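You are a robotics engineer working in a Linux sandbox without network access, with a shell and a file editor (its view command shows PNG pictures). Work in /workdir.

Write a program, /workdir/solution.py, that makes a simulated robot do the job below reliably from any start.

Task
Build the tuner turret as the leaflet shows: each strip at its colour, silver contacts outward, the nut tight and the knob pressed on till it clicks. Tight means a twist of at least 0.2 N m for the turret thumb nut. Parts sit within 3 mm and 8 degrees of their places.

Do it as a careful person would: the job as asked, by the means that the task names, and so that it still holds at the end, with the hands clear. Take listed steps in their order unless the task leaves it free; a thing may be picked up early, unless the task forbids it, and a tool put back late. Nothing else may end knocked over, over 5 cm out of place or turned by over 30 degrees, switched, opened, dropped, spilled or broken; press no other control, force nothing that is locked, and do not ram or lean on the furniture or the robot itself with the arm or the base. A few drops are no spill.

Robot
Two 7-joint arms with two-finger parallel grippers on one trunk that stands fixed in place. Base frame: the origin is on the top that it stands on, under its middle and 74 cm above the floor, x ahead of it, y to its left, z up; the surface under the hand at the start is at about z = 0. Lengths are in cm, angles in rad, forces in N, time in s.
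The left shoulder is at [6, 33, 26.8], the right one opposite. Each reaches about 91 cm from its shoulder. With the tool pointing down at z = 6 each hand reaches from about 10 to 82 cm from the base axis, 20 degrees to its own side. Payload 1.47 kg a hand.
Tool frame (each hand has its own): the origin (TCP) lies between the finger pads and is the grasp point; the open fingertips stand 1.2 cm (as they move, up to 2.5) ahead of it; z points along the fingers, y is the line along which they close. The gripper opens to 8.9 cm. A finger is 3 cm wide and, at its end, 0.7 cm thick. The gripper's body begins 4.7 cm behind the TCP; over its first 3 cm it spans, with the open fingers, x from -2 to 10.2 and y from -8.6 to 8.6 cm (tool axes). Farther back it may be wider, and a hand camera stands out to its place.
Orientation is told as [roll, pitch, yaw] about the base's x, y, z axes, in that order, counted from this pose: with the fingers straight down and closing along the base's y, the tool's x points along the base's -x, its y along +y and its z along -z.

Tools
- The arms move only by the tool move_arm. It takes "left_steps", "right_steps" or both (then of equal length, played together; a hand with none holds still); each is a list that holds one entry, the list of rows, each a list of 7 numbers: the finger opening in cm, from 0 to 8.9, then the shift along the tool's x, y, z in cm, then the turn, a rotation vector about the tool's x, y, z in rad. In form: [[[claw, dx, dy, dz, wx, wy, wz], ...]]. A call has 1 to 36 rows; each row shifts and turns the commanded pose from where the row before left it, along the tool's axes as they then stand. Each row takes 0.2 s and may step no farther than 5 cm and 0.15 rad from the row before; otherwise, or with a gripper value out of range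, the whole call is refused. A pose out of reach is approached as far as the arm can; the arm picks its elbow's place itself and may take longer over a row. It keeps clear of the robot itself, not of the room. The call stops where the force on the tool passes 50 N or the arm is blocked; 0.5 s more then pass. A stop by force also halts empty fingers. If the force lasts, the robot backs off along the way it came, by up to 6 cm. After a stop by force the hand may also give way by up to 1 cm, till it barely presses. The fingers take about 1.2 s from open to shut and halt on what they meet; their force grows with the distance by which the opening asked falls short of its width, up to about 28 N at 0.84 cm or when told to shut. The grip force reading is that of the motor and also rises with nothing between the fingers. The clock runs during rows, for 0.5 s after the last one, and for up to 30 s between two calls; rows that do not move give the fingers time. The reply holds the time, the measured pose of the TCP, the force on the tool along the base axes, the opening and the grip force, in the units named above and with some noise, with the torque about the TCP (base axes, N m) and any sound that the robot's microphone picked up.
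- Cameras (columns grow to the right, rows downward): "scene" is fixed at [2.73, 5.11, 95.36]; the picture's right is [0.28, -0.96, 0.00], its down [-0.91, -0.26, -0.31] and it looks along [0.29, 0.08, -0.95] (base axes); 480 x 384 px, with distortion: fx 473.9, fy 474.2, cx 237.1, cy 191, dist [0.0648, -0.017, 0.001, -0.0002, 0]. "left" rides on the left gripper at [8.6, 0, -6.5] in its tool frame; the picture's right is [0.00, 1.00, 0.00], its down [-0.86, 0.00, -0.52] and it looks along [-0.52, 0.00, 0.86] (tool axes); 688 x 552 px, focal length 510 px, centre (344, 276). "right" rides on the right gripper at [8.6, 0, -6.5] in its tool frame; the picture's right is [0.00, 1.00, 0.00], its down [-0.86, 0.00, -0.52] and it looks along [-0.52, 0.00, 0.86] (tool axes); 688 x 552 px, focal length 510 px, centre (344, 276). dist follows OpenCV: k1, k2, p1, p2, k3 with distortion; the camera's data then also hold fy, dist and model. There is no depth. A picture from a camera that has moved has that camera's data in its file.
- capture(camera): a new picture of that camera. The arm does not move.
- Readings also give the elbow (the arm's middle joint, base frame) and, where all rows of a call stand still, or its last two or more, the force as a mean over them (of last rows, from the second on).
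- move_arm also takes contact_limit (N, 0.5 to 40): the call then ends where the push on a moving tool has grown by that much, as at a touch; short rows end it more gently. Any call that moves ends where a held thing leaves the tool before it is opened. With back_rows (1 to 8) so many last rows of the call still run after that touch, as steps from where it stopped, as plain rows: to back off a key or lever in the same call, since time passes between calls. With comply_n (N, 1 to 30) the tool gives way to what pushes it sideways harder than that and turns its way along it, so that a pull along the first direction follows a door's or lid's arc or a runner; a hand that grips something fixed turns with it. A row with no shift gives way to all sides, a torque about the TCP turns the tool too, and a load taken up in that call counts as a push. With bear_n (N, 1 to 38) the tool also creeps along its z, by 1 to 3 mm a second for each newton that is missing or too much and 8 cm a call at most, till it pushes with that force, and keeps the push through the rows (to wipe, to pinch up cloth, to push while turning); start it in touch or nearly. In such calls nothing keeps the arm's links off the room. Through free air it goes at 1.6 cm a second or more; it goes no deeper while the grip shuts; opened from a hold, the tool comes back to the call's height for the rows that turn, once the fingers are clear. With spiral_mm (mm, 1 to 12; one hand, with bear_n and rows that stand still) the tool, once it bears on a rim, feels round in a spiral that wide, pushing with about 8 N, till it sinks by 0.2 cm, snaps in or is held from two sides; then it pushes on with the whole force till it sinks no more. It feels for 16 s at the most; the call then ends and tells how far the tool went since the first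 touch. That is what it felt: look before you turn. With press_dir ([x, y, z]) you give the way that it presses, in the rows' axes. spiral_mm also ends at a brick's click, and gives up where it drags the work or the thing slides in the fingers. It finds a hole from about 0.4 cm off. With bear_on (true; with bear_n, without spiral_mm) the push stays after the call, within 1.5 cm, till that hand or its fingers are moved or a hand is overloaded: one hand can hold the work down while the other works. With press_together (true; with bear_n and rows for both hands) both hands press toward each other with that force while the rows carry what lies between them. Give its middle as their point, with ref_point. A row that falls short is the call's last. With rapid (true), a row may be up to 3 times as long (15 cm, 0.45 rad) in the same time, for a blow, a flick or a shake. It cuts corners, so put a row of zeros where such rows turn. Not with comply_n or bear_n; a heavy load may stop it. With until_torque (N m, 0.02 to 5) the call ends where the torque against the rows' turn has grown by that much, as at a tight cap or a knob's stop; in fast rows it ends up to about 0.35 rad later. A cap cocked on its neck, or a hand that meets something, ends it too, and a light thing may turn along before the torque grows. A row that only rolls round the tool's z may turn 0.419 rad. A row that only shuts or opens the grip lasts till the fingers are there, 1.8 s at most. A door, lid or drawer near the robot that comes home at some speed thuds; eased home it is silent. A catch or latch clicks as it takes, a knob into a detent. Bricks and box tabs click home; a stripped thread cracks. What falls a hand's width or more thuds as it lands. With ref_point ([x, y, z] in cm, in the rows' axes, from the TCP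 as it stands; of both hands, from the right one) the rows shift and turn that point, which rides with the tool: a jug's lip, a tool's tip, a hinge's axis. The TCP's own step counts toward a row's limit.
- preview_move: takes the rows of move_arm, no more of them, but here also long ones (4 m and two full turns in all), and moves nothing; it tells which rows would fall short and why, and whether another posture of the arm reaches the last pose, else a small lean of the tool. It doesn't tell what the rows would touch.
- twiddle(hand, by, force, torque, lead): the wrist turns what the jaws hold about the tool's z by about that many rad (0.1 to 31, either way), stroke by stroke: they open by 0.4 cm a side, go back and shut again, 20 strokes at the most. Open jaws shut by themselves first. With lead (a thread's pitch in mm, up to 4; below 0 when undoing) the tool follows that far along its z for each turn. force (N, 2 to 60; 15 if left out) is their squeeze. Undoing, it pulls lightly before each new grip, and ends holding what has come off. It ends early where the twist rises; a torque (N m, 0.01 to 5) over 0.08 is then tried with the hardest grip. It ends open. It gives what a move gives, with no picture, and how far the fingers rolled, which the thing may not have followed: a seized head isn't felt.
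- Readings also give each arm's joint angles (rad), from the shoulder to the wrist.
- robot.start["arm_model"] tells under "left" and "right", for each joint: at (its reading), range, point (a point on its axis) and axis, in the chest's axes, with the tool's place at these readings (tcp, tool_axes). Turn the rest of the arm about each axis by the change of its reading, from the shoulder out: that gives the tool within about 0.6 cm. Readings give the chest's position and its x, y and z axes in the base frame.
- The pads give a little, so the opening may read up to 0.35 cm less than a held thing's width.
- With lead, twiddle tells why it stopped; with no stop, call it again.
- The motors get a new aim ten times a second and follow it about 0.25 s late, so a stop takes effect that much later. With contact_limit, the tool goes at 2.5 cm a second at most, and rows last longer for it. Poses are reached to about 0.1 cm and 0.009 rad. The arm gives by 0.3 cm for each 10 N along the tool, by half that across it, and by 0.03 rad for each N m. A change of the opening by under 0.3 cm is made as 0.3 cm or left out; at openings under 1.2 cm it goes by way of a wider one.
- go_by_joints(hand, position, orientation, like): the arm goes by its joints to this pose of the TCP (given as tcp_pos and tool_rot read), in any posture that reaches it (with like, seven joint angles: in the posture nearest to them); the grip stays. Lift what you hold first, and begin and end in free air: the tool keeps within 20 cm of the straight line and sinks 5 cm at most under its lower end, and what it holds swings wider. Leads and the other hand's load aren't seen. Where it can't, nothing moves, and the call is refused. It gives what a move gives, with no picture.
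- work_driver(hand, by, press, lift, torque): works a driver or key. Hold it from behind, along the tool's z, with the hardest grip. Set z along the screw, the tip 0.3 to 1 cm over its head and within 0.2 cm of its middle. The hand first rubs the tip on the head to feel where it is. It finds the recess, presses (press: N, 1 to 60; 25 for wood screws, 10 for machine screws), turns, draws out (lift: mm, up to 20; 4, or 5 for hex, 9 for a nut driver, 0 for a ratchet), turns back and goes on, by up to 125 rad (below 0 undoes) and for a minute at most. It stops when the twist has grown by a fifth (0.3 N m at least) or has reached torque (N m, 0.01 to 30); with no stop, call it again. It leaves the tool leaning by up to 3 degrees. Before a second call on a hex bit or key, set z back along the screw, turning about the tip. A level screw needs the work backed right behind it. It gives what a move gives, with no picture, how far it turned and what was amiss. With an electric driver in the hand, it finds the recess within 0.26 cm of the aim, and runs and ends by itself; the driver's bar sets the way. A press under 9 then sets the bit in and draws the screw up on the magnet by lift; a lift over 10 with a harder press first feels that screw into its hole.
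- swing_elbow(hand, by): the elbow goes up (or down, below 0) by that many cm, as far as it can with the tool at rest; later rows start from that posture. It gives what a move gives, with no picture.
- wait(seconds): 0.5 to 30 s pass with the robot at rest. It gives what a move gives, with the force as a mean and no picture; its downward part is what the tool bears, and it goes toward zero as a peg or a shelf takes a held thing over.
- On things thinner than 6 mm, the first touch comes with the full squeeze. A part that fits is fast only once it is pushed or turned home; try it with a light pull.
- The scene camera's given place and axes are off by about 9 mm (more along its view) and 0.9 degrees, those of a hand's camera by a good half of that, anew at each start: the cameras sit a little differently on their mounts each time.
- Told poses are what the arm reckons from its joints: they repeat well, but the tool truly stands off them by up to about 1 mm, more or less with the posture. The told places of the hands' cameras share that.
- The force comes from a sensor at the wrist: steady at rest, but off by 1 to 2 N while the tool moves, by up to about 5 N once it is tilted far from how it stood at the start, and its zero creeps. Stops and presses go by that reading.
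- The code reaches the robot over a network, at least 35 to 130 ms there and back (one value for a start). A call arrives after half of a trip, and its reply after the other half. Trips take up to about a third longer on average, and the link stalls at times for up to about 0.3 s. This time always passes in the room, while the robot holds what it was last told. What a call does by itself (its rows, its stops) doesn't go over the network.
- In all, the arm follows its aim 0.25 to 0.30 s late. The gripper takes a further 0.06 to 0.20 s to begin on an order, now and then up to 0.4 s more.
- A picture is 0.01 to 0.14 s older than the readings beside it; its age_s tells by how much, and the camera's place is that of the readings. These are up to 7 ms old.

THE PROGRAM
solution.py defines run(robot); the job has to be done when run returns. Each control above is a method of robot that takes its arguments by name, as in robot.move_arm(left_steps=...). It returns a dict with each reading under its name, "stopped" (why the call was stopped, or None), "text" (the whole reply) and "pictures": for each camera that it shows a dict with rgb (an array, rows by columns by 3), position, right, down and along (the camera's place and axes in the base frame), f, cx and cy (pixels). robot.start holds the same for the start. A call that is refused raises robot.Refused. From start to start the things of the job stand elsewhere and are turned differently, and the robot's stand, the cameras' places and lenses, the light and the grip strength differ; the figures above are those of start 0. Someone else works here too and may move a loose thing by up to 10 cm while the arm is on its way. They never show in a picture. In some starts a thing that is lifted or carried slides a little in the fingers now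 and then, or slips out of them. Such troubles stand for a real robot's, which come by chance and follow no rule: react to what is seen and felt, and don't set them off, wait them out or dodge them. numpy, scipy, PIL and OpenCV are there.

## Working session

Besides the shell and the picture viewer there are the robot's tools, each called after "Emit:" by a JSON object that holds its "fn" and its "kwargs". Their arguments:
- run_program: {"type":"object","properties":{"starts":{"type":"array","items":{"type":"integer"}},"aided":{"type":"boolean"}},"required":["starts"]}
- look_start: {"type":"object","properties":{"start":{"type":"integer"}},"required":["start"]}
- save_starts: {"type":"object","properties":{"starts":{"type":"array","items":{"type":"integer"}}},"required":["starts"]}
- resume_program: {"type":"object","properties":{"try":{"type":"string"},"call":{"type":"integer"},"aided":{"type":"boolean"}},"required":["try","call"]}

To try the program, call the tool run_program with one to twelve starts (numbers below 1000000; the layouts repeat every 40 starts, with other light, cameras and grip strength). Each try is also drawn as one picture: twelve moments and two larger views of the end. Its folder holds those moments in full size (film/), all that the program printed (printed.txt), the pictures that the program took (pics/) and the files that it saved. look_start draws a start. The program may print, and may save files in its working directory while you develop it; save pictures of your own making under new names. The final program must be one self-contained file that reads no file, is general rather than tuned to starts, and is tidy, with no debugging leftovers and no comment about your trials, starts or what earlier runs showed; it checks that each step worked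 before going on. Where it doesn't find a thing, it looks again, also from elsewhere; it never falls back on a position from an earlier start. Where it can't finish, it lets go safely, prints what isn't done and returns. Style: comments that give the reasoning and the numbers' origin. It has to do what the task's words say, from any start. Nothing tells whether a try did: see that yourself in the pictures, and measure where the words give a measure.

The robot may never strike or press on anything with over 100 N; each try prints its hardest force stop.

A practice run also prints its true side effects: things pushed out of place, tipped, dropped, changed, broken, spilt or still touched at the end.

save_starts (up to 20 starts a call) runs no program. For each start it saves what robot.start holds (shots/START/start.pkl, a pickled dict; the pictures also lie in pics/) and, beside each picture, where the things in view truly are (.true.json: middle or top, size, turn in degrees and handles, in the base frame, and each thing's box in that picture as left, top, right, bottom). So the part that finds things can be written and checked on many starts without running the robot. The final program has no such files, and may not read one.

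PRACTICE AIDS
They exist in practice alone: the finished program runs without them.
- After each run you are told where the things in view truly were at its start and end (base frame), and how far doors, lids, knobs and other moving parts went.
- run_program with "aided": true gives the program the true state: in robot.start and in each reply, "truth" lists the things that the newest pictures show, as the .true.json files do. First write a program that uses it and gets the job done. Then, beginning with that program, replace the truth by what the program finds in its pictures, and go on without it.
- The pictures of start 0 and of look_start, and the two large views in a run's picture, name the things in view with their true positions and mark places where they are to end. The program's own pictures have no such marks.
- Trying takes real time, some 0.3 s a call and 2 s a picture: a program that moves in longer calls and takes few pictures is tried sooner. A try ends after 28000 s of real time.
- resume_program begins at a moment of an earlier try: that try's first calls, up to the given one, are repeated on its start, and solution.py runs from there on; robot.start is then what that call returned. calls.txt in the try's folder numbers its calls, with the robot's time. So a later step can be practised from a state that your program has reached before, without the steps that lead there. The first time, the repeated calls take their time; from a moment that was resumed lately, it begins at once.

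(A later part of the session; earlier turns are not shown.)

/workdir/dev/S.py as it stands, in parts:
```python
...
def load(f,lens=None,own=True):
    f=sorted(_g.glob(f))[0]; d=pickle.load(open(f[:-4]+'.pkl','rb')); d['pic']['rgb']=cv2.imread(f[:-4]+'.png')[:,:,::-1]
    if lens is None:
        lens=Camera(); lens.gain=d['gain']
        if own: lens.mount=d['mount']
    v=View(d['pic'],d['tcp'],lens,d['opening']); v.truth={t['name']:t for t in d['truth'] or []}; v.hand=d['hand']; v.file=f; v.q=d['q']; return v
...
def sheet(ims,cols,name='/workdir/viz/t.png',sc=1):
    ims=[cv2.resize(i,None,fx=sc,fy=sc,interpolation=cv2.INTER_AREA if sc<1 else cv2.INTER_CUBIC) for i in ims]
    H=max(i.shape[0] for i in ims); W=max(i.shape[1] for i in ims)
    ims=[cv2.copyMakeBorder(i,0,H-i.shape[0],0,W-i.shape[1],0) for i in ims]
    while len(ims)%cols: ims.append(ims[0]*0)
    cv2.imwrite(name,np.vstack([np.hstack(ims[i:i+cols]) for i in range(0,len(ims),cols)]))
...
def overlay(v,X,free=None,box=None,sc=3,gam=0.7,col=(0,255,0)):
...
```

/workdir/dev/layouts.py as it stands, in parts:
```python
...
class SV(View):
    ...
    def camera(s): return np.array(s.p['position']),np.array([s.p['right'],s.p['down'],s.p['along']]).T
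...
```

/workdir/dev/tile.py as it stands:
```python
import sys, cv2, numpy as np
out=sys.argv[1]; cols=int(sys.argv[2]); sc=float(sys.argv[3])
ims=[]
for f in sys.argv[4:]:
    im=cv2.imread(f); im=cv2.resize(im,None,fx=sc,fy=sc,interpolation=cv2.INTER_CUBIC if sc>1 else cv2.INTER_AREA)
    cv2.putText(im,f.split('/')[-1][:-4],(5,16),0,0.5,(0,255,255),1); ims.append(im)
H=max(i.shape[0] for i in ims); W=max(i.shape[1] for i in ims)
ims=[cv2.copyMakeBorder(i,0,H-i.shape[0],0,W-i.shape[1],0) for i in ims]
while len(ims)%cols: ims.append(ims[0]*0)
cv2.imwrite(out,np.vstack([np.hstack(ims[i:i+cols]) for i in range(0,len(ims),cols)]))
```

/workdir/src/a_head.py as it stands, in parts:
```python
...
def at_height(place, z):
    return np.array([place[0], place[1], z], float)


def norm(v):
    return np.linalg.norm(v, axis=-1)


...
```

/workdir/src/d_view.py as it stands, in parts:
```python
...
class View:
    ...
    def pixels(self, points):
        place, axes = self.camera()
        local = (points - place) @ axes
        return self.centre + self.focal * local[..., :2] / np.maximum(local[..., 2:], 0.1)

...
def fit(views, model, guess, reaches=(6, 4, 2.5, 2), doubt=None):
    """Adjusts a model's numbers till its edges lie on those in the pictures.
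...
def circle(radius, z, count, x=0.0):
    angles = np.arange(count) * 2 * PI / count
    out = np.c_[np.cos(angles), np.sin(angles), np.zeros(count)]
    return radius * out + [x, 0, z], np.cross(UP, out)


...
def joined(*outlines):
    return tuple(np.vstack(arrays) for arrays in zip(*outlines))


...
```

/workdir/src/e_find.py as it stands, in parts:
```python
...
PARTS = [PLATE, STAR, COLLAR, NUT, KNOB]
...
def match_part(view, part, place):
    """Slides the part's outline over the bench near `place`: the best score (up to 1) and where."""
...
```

```bash
cd /workdir && cat > /tmp/t2.py <<'E'
exec(open('/workdir/dev/S.py').read())
ims=[]
for P in PARTS:
    n=P.name.split()[-1]
    for d in ['1','2','20','35']:
        fs=sorted(_g.glob(f'/workdir/runs/016_start{d}/v*_{n}.png'))
        if len(fs)<2: ims.append(np.zeros((330,330,3),np.uint8)); continue
        v=load(fs[1]); s,xy=match_part(v,P,v.tool_place[:2])
        tr=[t['centre'] for k,t in v.truth.items() if n in k]
        print(n,d,round(s,2),xy,tr)
        X=np.vstack([circle(r,z,24)[0] for r,lo,hi in P.body for z in (hi,)])+at_height(xy,0)
        c=v.pixels(at_height(xy,P.height/2)); ims.append(overlay(v,X,box=(c[0],c[1],(P.radius+0.7)*28),sc=330))
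ims=[ims[4*j+i] for i in range(4) for j in range(5)]
sheet(ims,5)
E
python /tmp/t2.py
```

```text
plate 1 0.99 [  2.76 -10.29] [[2.8, -10.3, 0.7]]
plate 2 1.0 [34.96 13.12] [[34.9, 13.1, 0.7]]
plate 20 0.99 [ 29.7  -17.51] [[29.6, -17.4, 0.7]]
plate 35 0.86 [34.3  44.68] [[34.2, 44.6, 0.7]]
star 1 1.0 [ 28.03 -10.7 ] [[28.1, -10.7, 0.6]]
star 2 1.0 [44.06 38.78] [[44.0, 38.7, 0.6]]
star 20 1.0 [34.86  2.38] [[34.8, 2.4, 0.6]]
star 35 1.0 [40.71 33.71] [[40.6, 33.7, 0.6]]
collar 1 0.93 [4.33 9.38] [[4.2, 9.3, 0.5]]
collar 2 1.0 [38.47 29.68] [[38.4, 29.7, 0.5]]
collar 20 1.0 [11.07 -3.34] [[11.0, -3.3, 0.5]]
collar 35 1.0 [19.51 16.02] [[19.5, 16.1, 0.5]]
nut 1 1.0 [ 21.   -13.23] [[21.1, -13.1, 0.7]]
nut 20 0.93 [20.52 -8.3 ] [[20.6, -8.3, 0.7]]
nut 35 0.99 [18.41  7.98] [[18.3, 7.9, 0.7]]
knob 1 0.76 [ 11.53 -11.58] []
knob 2 0.77 [24.77  7.84] []
knob 20 0.72 [ 32.47 -25.02] []
knob 35 0.78 [31.44 15.88] []
```

View /workdir/viz/t.png

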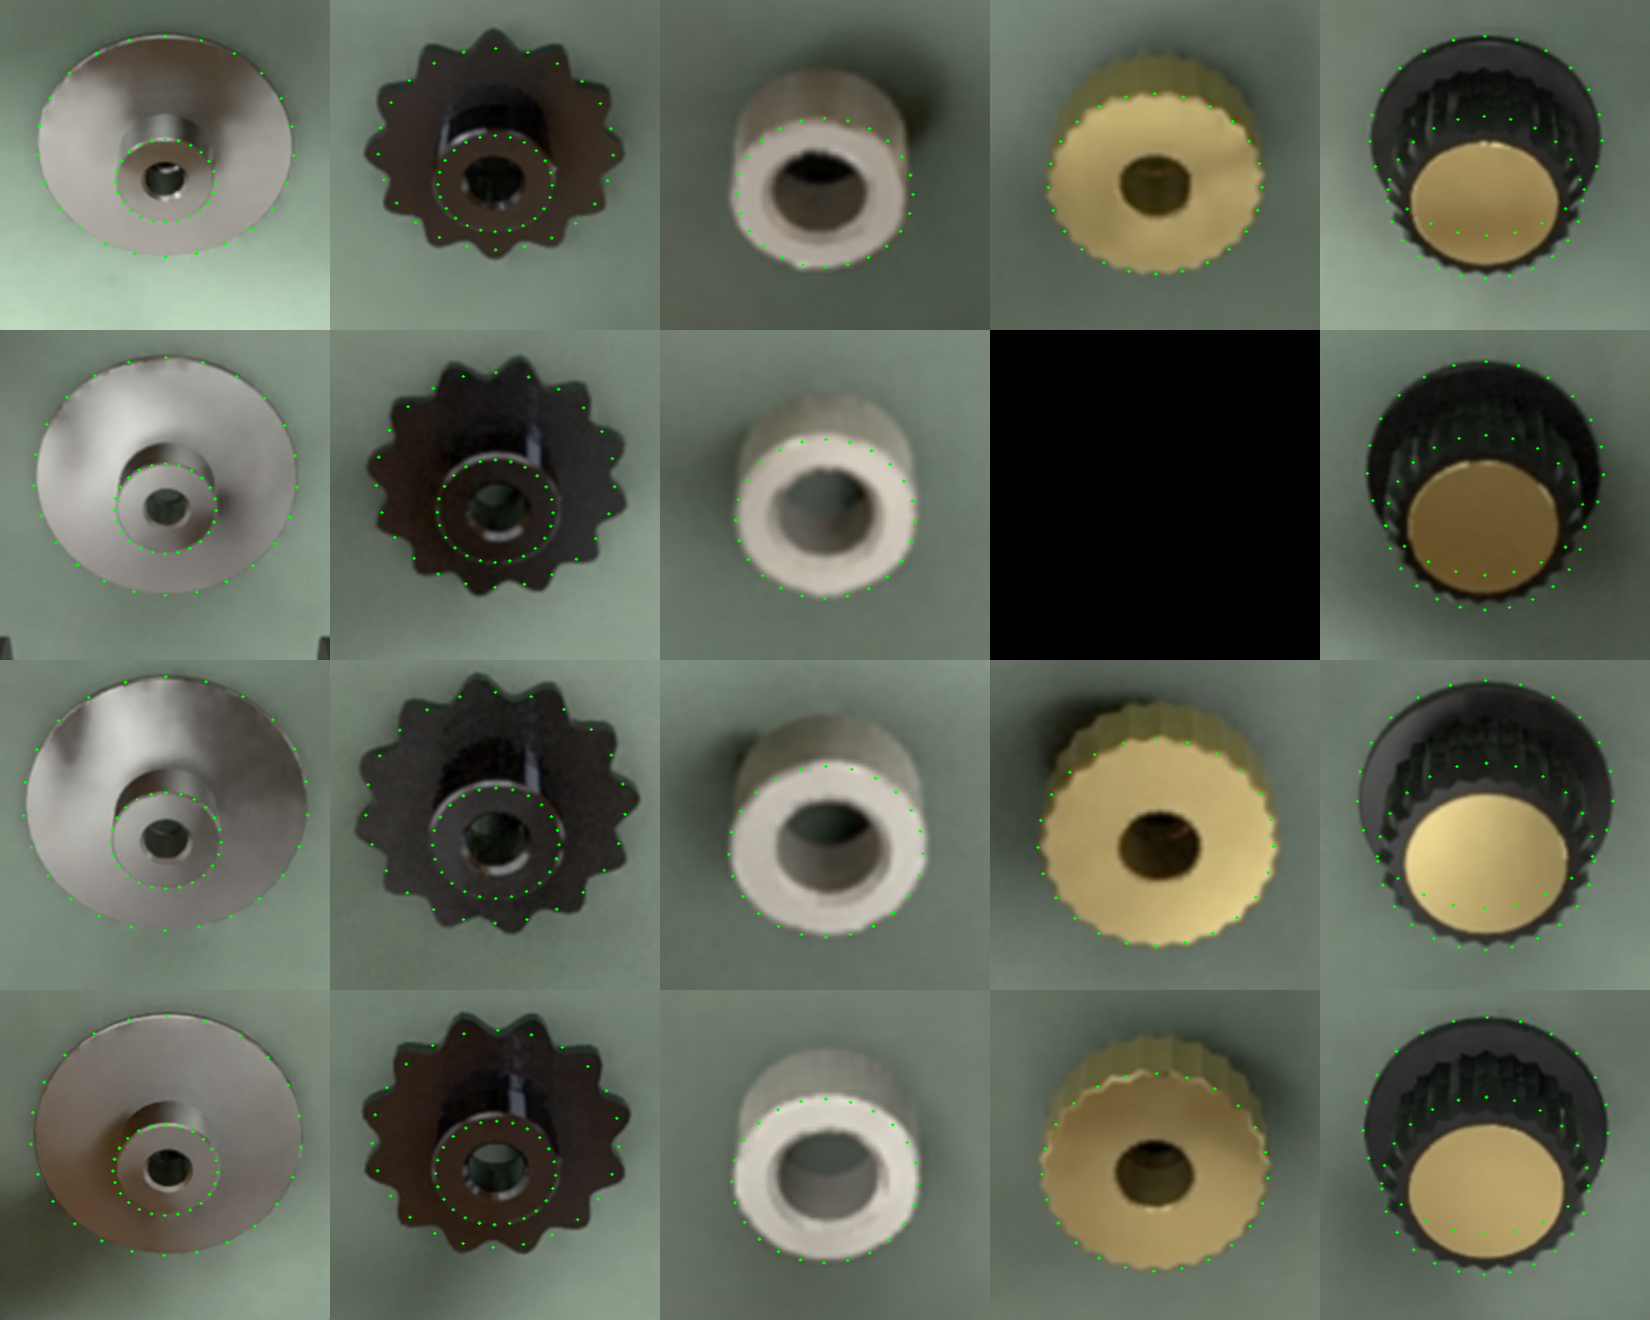

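```bash
cd /workdir && cat > /tmp/t2.py <<'E'
exec(open('/workdir/dev/S.py').read())
# rings: (r,z,front_only)
R0={'plate':[(1.1,1.4,0),(0.43,1.4,0),(3.0,0.2,0)],'star':[(1.0,1.2,0),(0.48,1.2,0)],'collar':[(0.8,1.0,0),(0.43,1.0,0),(0.8,0,1)],'nut':[(1.28,1.3,0),(0.42,1.3,0),(1.28,0.3,1)],'knob':[(1.15,2.0,0),(1.9,0.1,1)]}
for P in PARTS:
    n=P.name.split()[-1]
    for d in ['1','2','20','35']:
        fs=sorted(_g.glob(f'/workdir/runs/016_start{d}/v*_{n}.png'))
        if len(fs)<2: continue
        V=[load(f) for f in fs]; s,xy=match_part(V[1],P,V[1].tool_place[:2]); rings=R0[n]
        def model(p,v):
            o=[];fr=[]
            for k,(r,z,f) in enumerate(rings):
                zz=p[2] if z==rings[0][1] else p[3+len(rings)]
                c=circle(p[3+k],zz,48); o.append(c); e=v.camera()[0][:2]-p[:2]; fr.append((c[0][:,:2]@e>0.3*r*norm(e))|(not f))
            X,T=joined(*o); return X+at_height(p,0),T,np.concatenate(fr)
        p,sup=fit(V,model,np.r_[xy,rings[0][1],[r[0] for r in rings],rings[-1][1]],(6,4,3,2),np.full(4+len(rings),1.0))
        print(n,d,p.round(2),round(sup,2),[t['centre'] for k,t in V[1].truth.items() if n in k])
E
python /tmp/t2.py; python dev/tile.py viz/t.png 3 0.85 runs/016_start1/v*block.png runs/016_start35/v*block.png
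```

```text
plate 1 [  2.82 -10.29   1.29   1.1    0.52   2.98   0.1 ] 0.77 [[2.8, -10.3, 0.7]]
plate 2 [34.83 13.33  0.9   1.12  0.51  3.04 -0.3 ] 0.76 [[34.9, 13.1, 0.7]]
plate 20 [ 29.58 -17.39   1.09   1.11   0.51   3.    -0.04] 0.69 [[29.6, -17.4, 0.7]]
plate 35 [34.25 44.63  1.24  1.09  0.46  2.97  0.18] 0.76 [[34.2, 44.6, 0.7]]
star 1 [ 28.21 -10.81   0.75   1.04   0.47   1.2 ] 0.54 [[28.1, -10.7, 0.6]]
star 2 [43.93 38.8   0.8   1.01  0.47  1.2 ] 0.68 [[44.0, 38.7, 0.6]]
star 20 [34.83  2.34  1.08  1.01  0.48  1.2 ] 0.6 [[34.8, 2.4, 0.6]]
star 35 [40.71 33.69  1.1   1.01  0.46  1.2 ] 0.62 [[40.6, 33.7, 0.6]]
collar 1 [ 4.21  9.29  0.77  0.81  0.44  0.81 -0.13] 0.72 [[4.2, 9.3, 0.5]]
collar 2 [38.37 29.73  0.65  0.81  0.45  0.8  -0.27] 0.82 [[38.4, 29.7, 0.5]]
collar 20 [11.   -3.38  0.76  0.8   0.44  0.79 -0.19] 0.81 [[11.0, -3.3, 0.5]]
collar 35 [19.58 16.17  0.59  0.81  0.45  0.4  -1.2 ] 0.8 [[19.5, 16.1, 0.5]]
nut 1 [ 21.07 -13.13   1.16   1.26   0.44   0.77  -0.75] 0.77 [[21.1, -13.1, 0.7]]
nut 20 [20.5  -8.37  0.94  1.28  0.45  0.86 -0.99] 0.58 [[20.6, -8.3, 0.7]]
nut 35 [18.43  7.95  0.95  1.27  0.45  0.98 -0.72] 0.67 [[18.3, 7.9, 0.7]]
knob 1 [ 11.62 -11.42   1.85   1.11   1.9   -0.15] 0.93 []
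knob 2 [25.02  7.93  1.61  1.14  1.89 -0.46] 0.92 []
knob 20 [ 32.38 -24.89   1.88   1.1    1.89  -0.14] 0.75 []
knob 35 [31.56 16.11  1.69  1.12  1.91 -0.34] 0.87 []
```

View /workdir/viz/t.png

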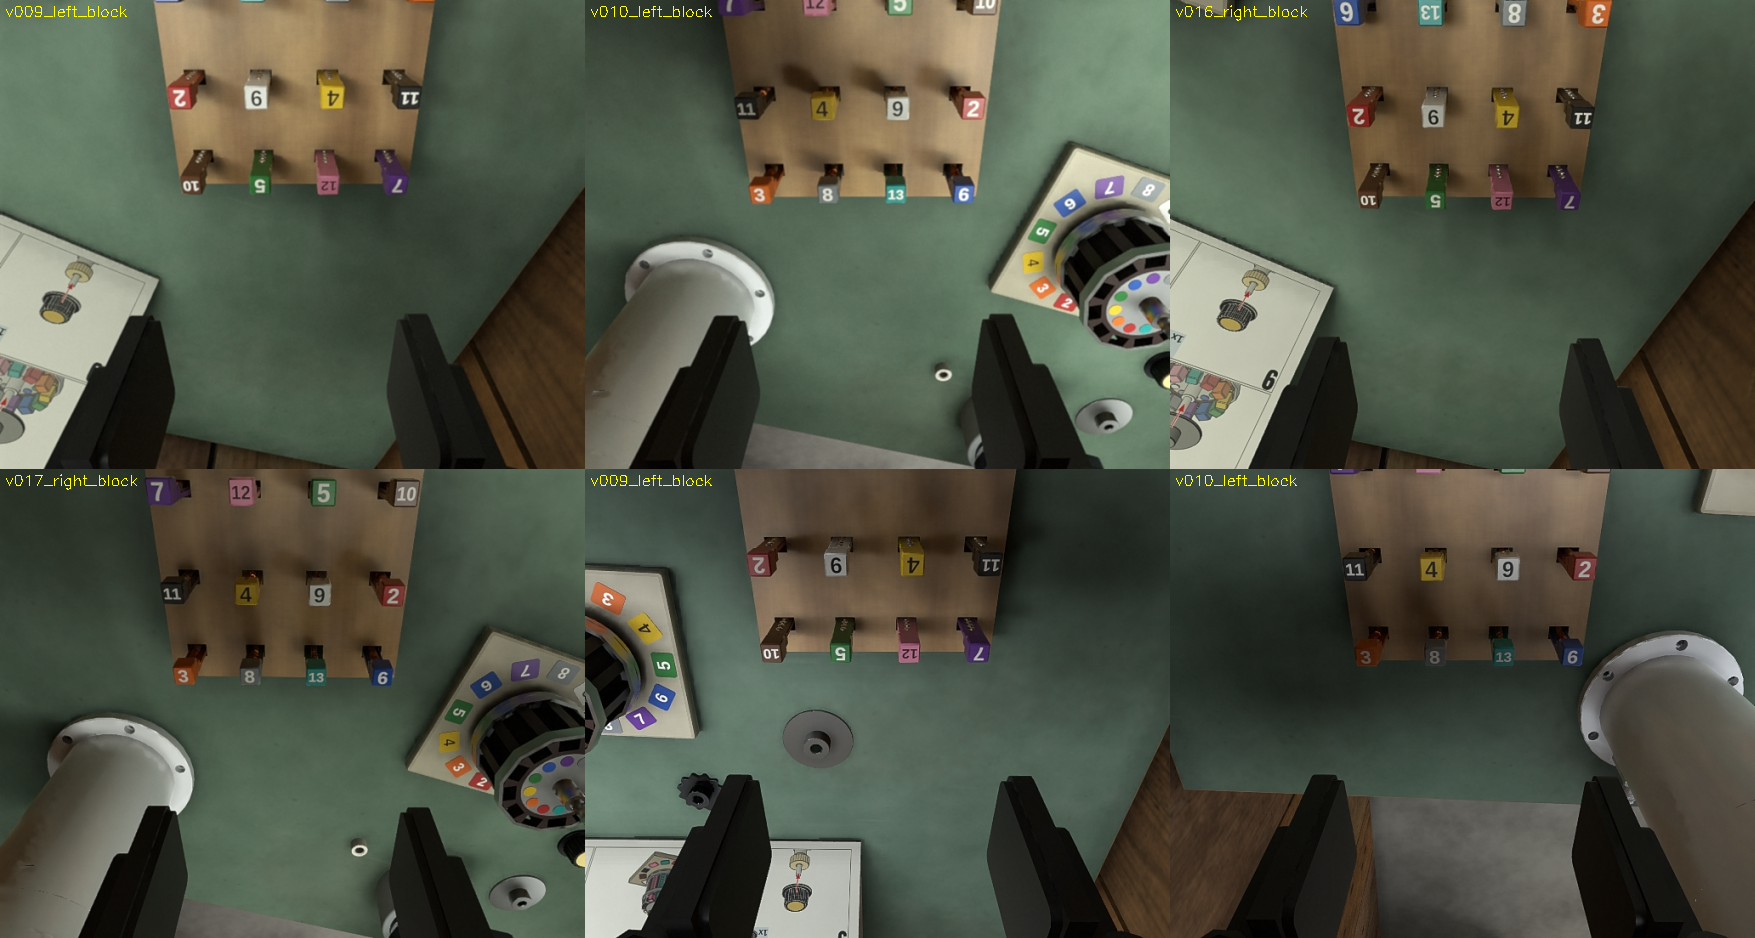

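```bash
cd /workdir && grep -n "twiddle" -A12 runs/011_start0/printed.txt | cut -c1-260 | head -30; grep -n twiddle runs/011_start0/calls.txt | head -3 | cut -c1-200; grep -n "twiddle" -B8 -A10 runs/011_start0/solution.py | tail -32
```

```text
58:58 155.7 s twiddle
59:59 216.5 s twiddle
60:60 263.3 s twiddle
12-    for name,xy,tip,w,seat in[('plate',(42.8,8.1),0.45,2.0,9.65),('star',(37.6,-10.2),0.45,1.8,11.05),('collar',(27.4,-4.5),0.2,1.6,12.25)]:
13-        print(name); pick(xy,tip,w)
14-        o=b.move(h,[*C,14+tip+2.5],step=0.15,contact_limit=5)
15-        o=b.move(h,[*C,seat-0.5+tip+2.5],step=0.25,contact_limit=5)
16-        b.quiet=True; b.grip(h,w+1.2); b.move(h,[*C,21],step=2); b.cap(h)
17-    print('nut'); pick((27.7,-12.3),0.5,2.6)
18-    o=b.move(h,[*C,13+3],step=0.15,contact_limit=5)
19-    for i in range(4):
20:        o=b.last=robot.twiddle(hand=h,by=15,force=15,torque=0.3,lead=1.25); b.rep(h,'tw'); print(o['right_tool_rot'],o['right_joint angles'][-1])
21-    b.cap(h)
```

```bash
cd /workdir && tail -12 runs/011_start0/printed.txt | cut -c1-420; sed -n 1,11p runs/011_start0/solution.py | cut -c1-200
```

```text
move t=74.4 p=[27.02, 8.03, 14.97] F=[0.1, 0.0, 0.7] Tz=0.0 o=1.55 g=28.4 stopped in row 9 (right hand): the force on the tool changed by as muc 
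nut
raw t=83.8 p=[27.72, -12.23, 2.99] F=[0.4, 0.0, 0.3] Tz=0.0 o=2.61 g=27.5  
move t=93.8 p=[27.01, 7.98, 16.98] F=[-0.2, 1.1, -0.2] Tz=0.02 o=2.61 g=28.0 stopped in row 20 (right hand): the force on the tool changed by as mu 
tw t=155.7 p=[27.05, 7.99, 16.6] F=[-0.1, 0.0, 0.0] Tz=0.0 o=3.89 g=0.0  ['fingers rolled: 14.992', 'strokes: 6']
[0.003, -0.007, 2.278] 1.97
tw t=216.5 p=[27.07, 7.96, 16.31] F=[-0.2, -0.1, 0.1] Tz=-0.01 o=3.89 g=0.1  ['fingers rolled: 14.992', 'strokes: 6']
[-0.016, -0.016, 2.992] 1.243
tw t=263.3 p=[27.05, 8.0, 16.17] F=[-0.1, -0.1, 0.0] Tz=-0.01 o=3.83 g=0.1 the twist at the wrist rose to the torque asked for ['fingers rolled: 8.133', 'strokes: 5']
[-0.01, 0.016, -1.112] -0.927
tw t=275.6 p=[27.05, 8.01, 16.15] F=[0.2, -0.2, -0.2] Tz=0.0 o=3.89 g=0.1 the twist at the wrist rose to the torque asked for ['fingers rolled: 0.017', 'strokes: 2']
[-0.009, 0.016, -1.143] -0.894
import sys; sys.path.insert(0,'/workdir/dev')
from lib import *
def run(robot):
    b=Bot2(robot); h='right'
    robot.go_by_joints(hand='left',position=[35,38,65],orientation=[0,-1.2,0],like=[-0.2,-0.2,0.2,1.2,0,1,2.8])
    C=np.array([27.0,8.0])
    R=down(np.pi/2)
    def pick(xy,tip,w):
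        b.quiet=True
        b.go(h,[*xy,22],R); b.move(h,[*xy,7],claw=w+1.6); b.cap(h); b.move(h,[*xy,tip+2.5],step=1); b.quiet=False; b.grip(h,0); b.quiet=True; b.up(h,2,step=1); b.move(h,[*xy,23]); 
        b.go(h,[*C,23],R); b.move(h,[*C,16.7+tip+2.5]); b.cap(h); b.quiet=False
```

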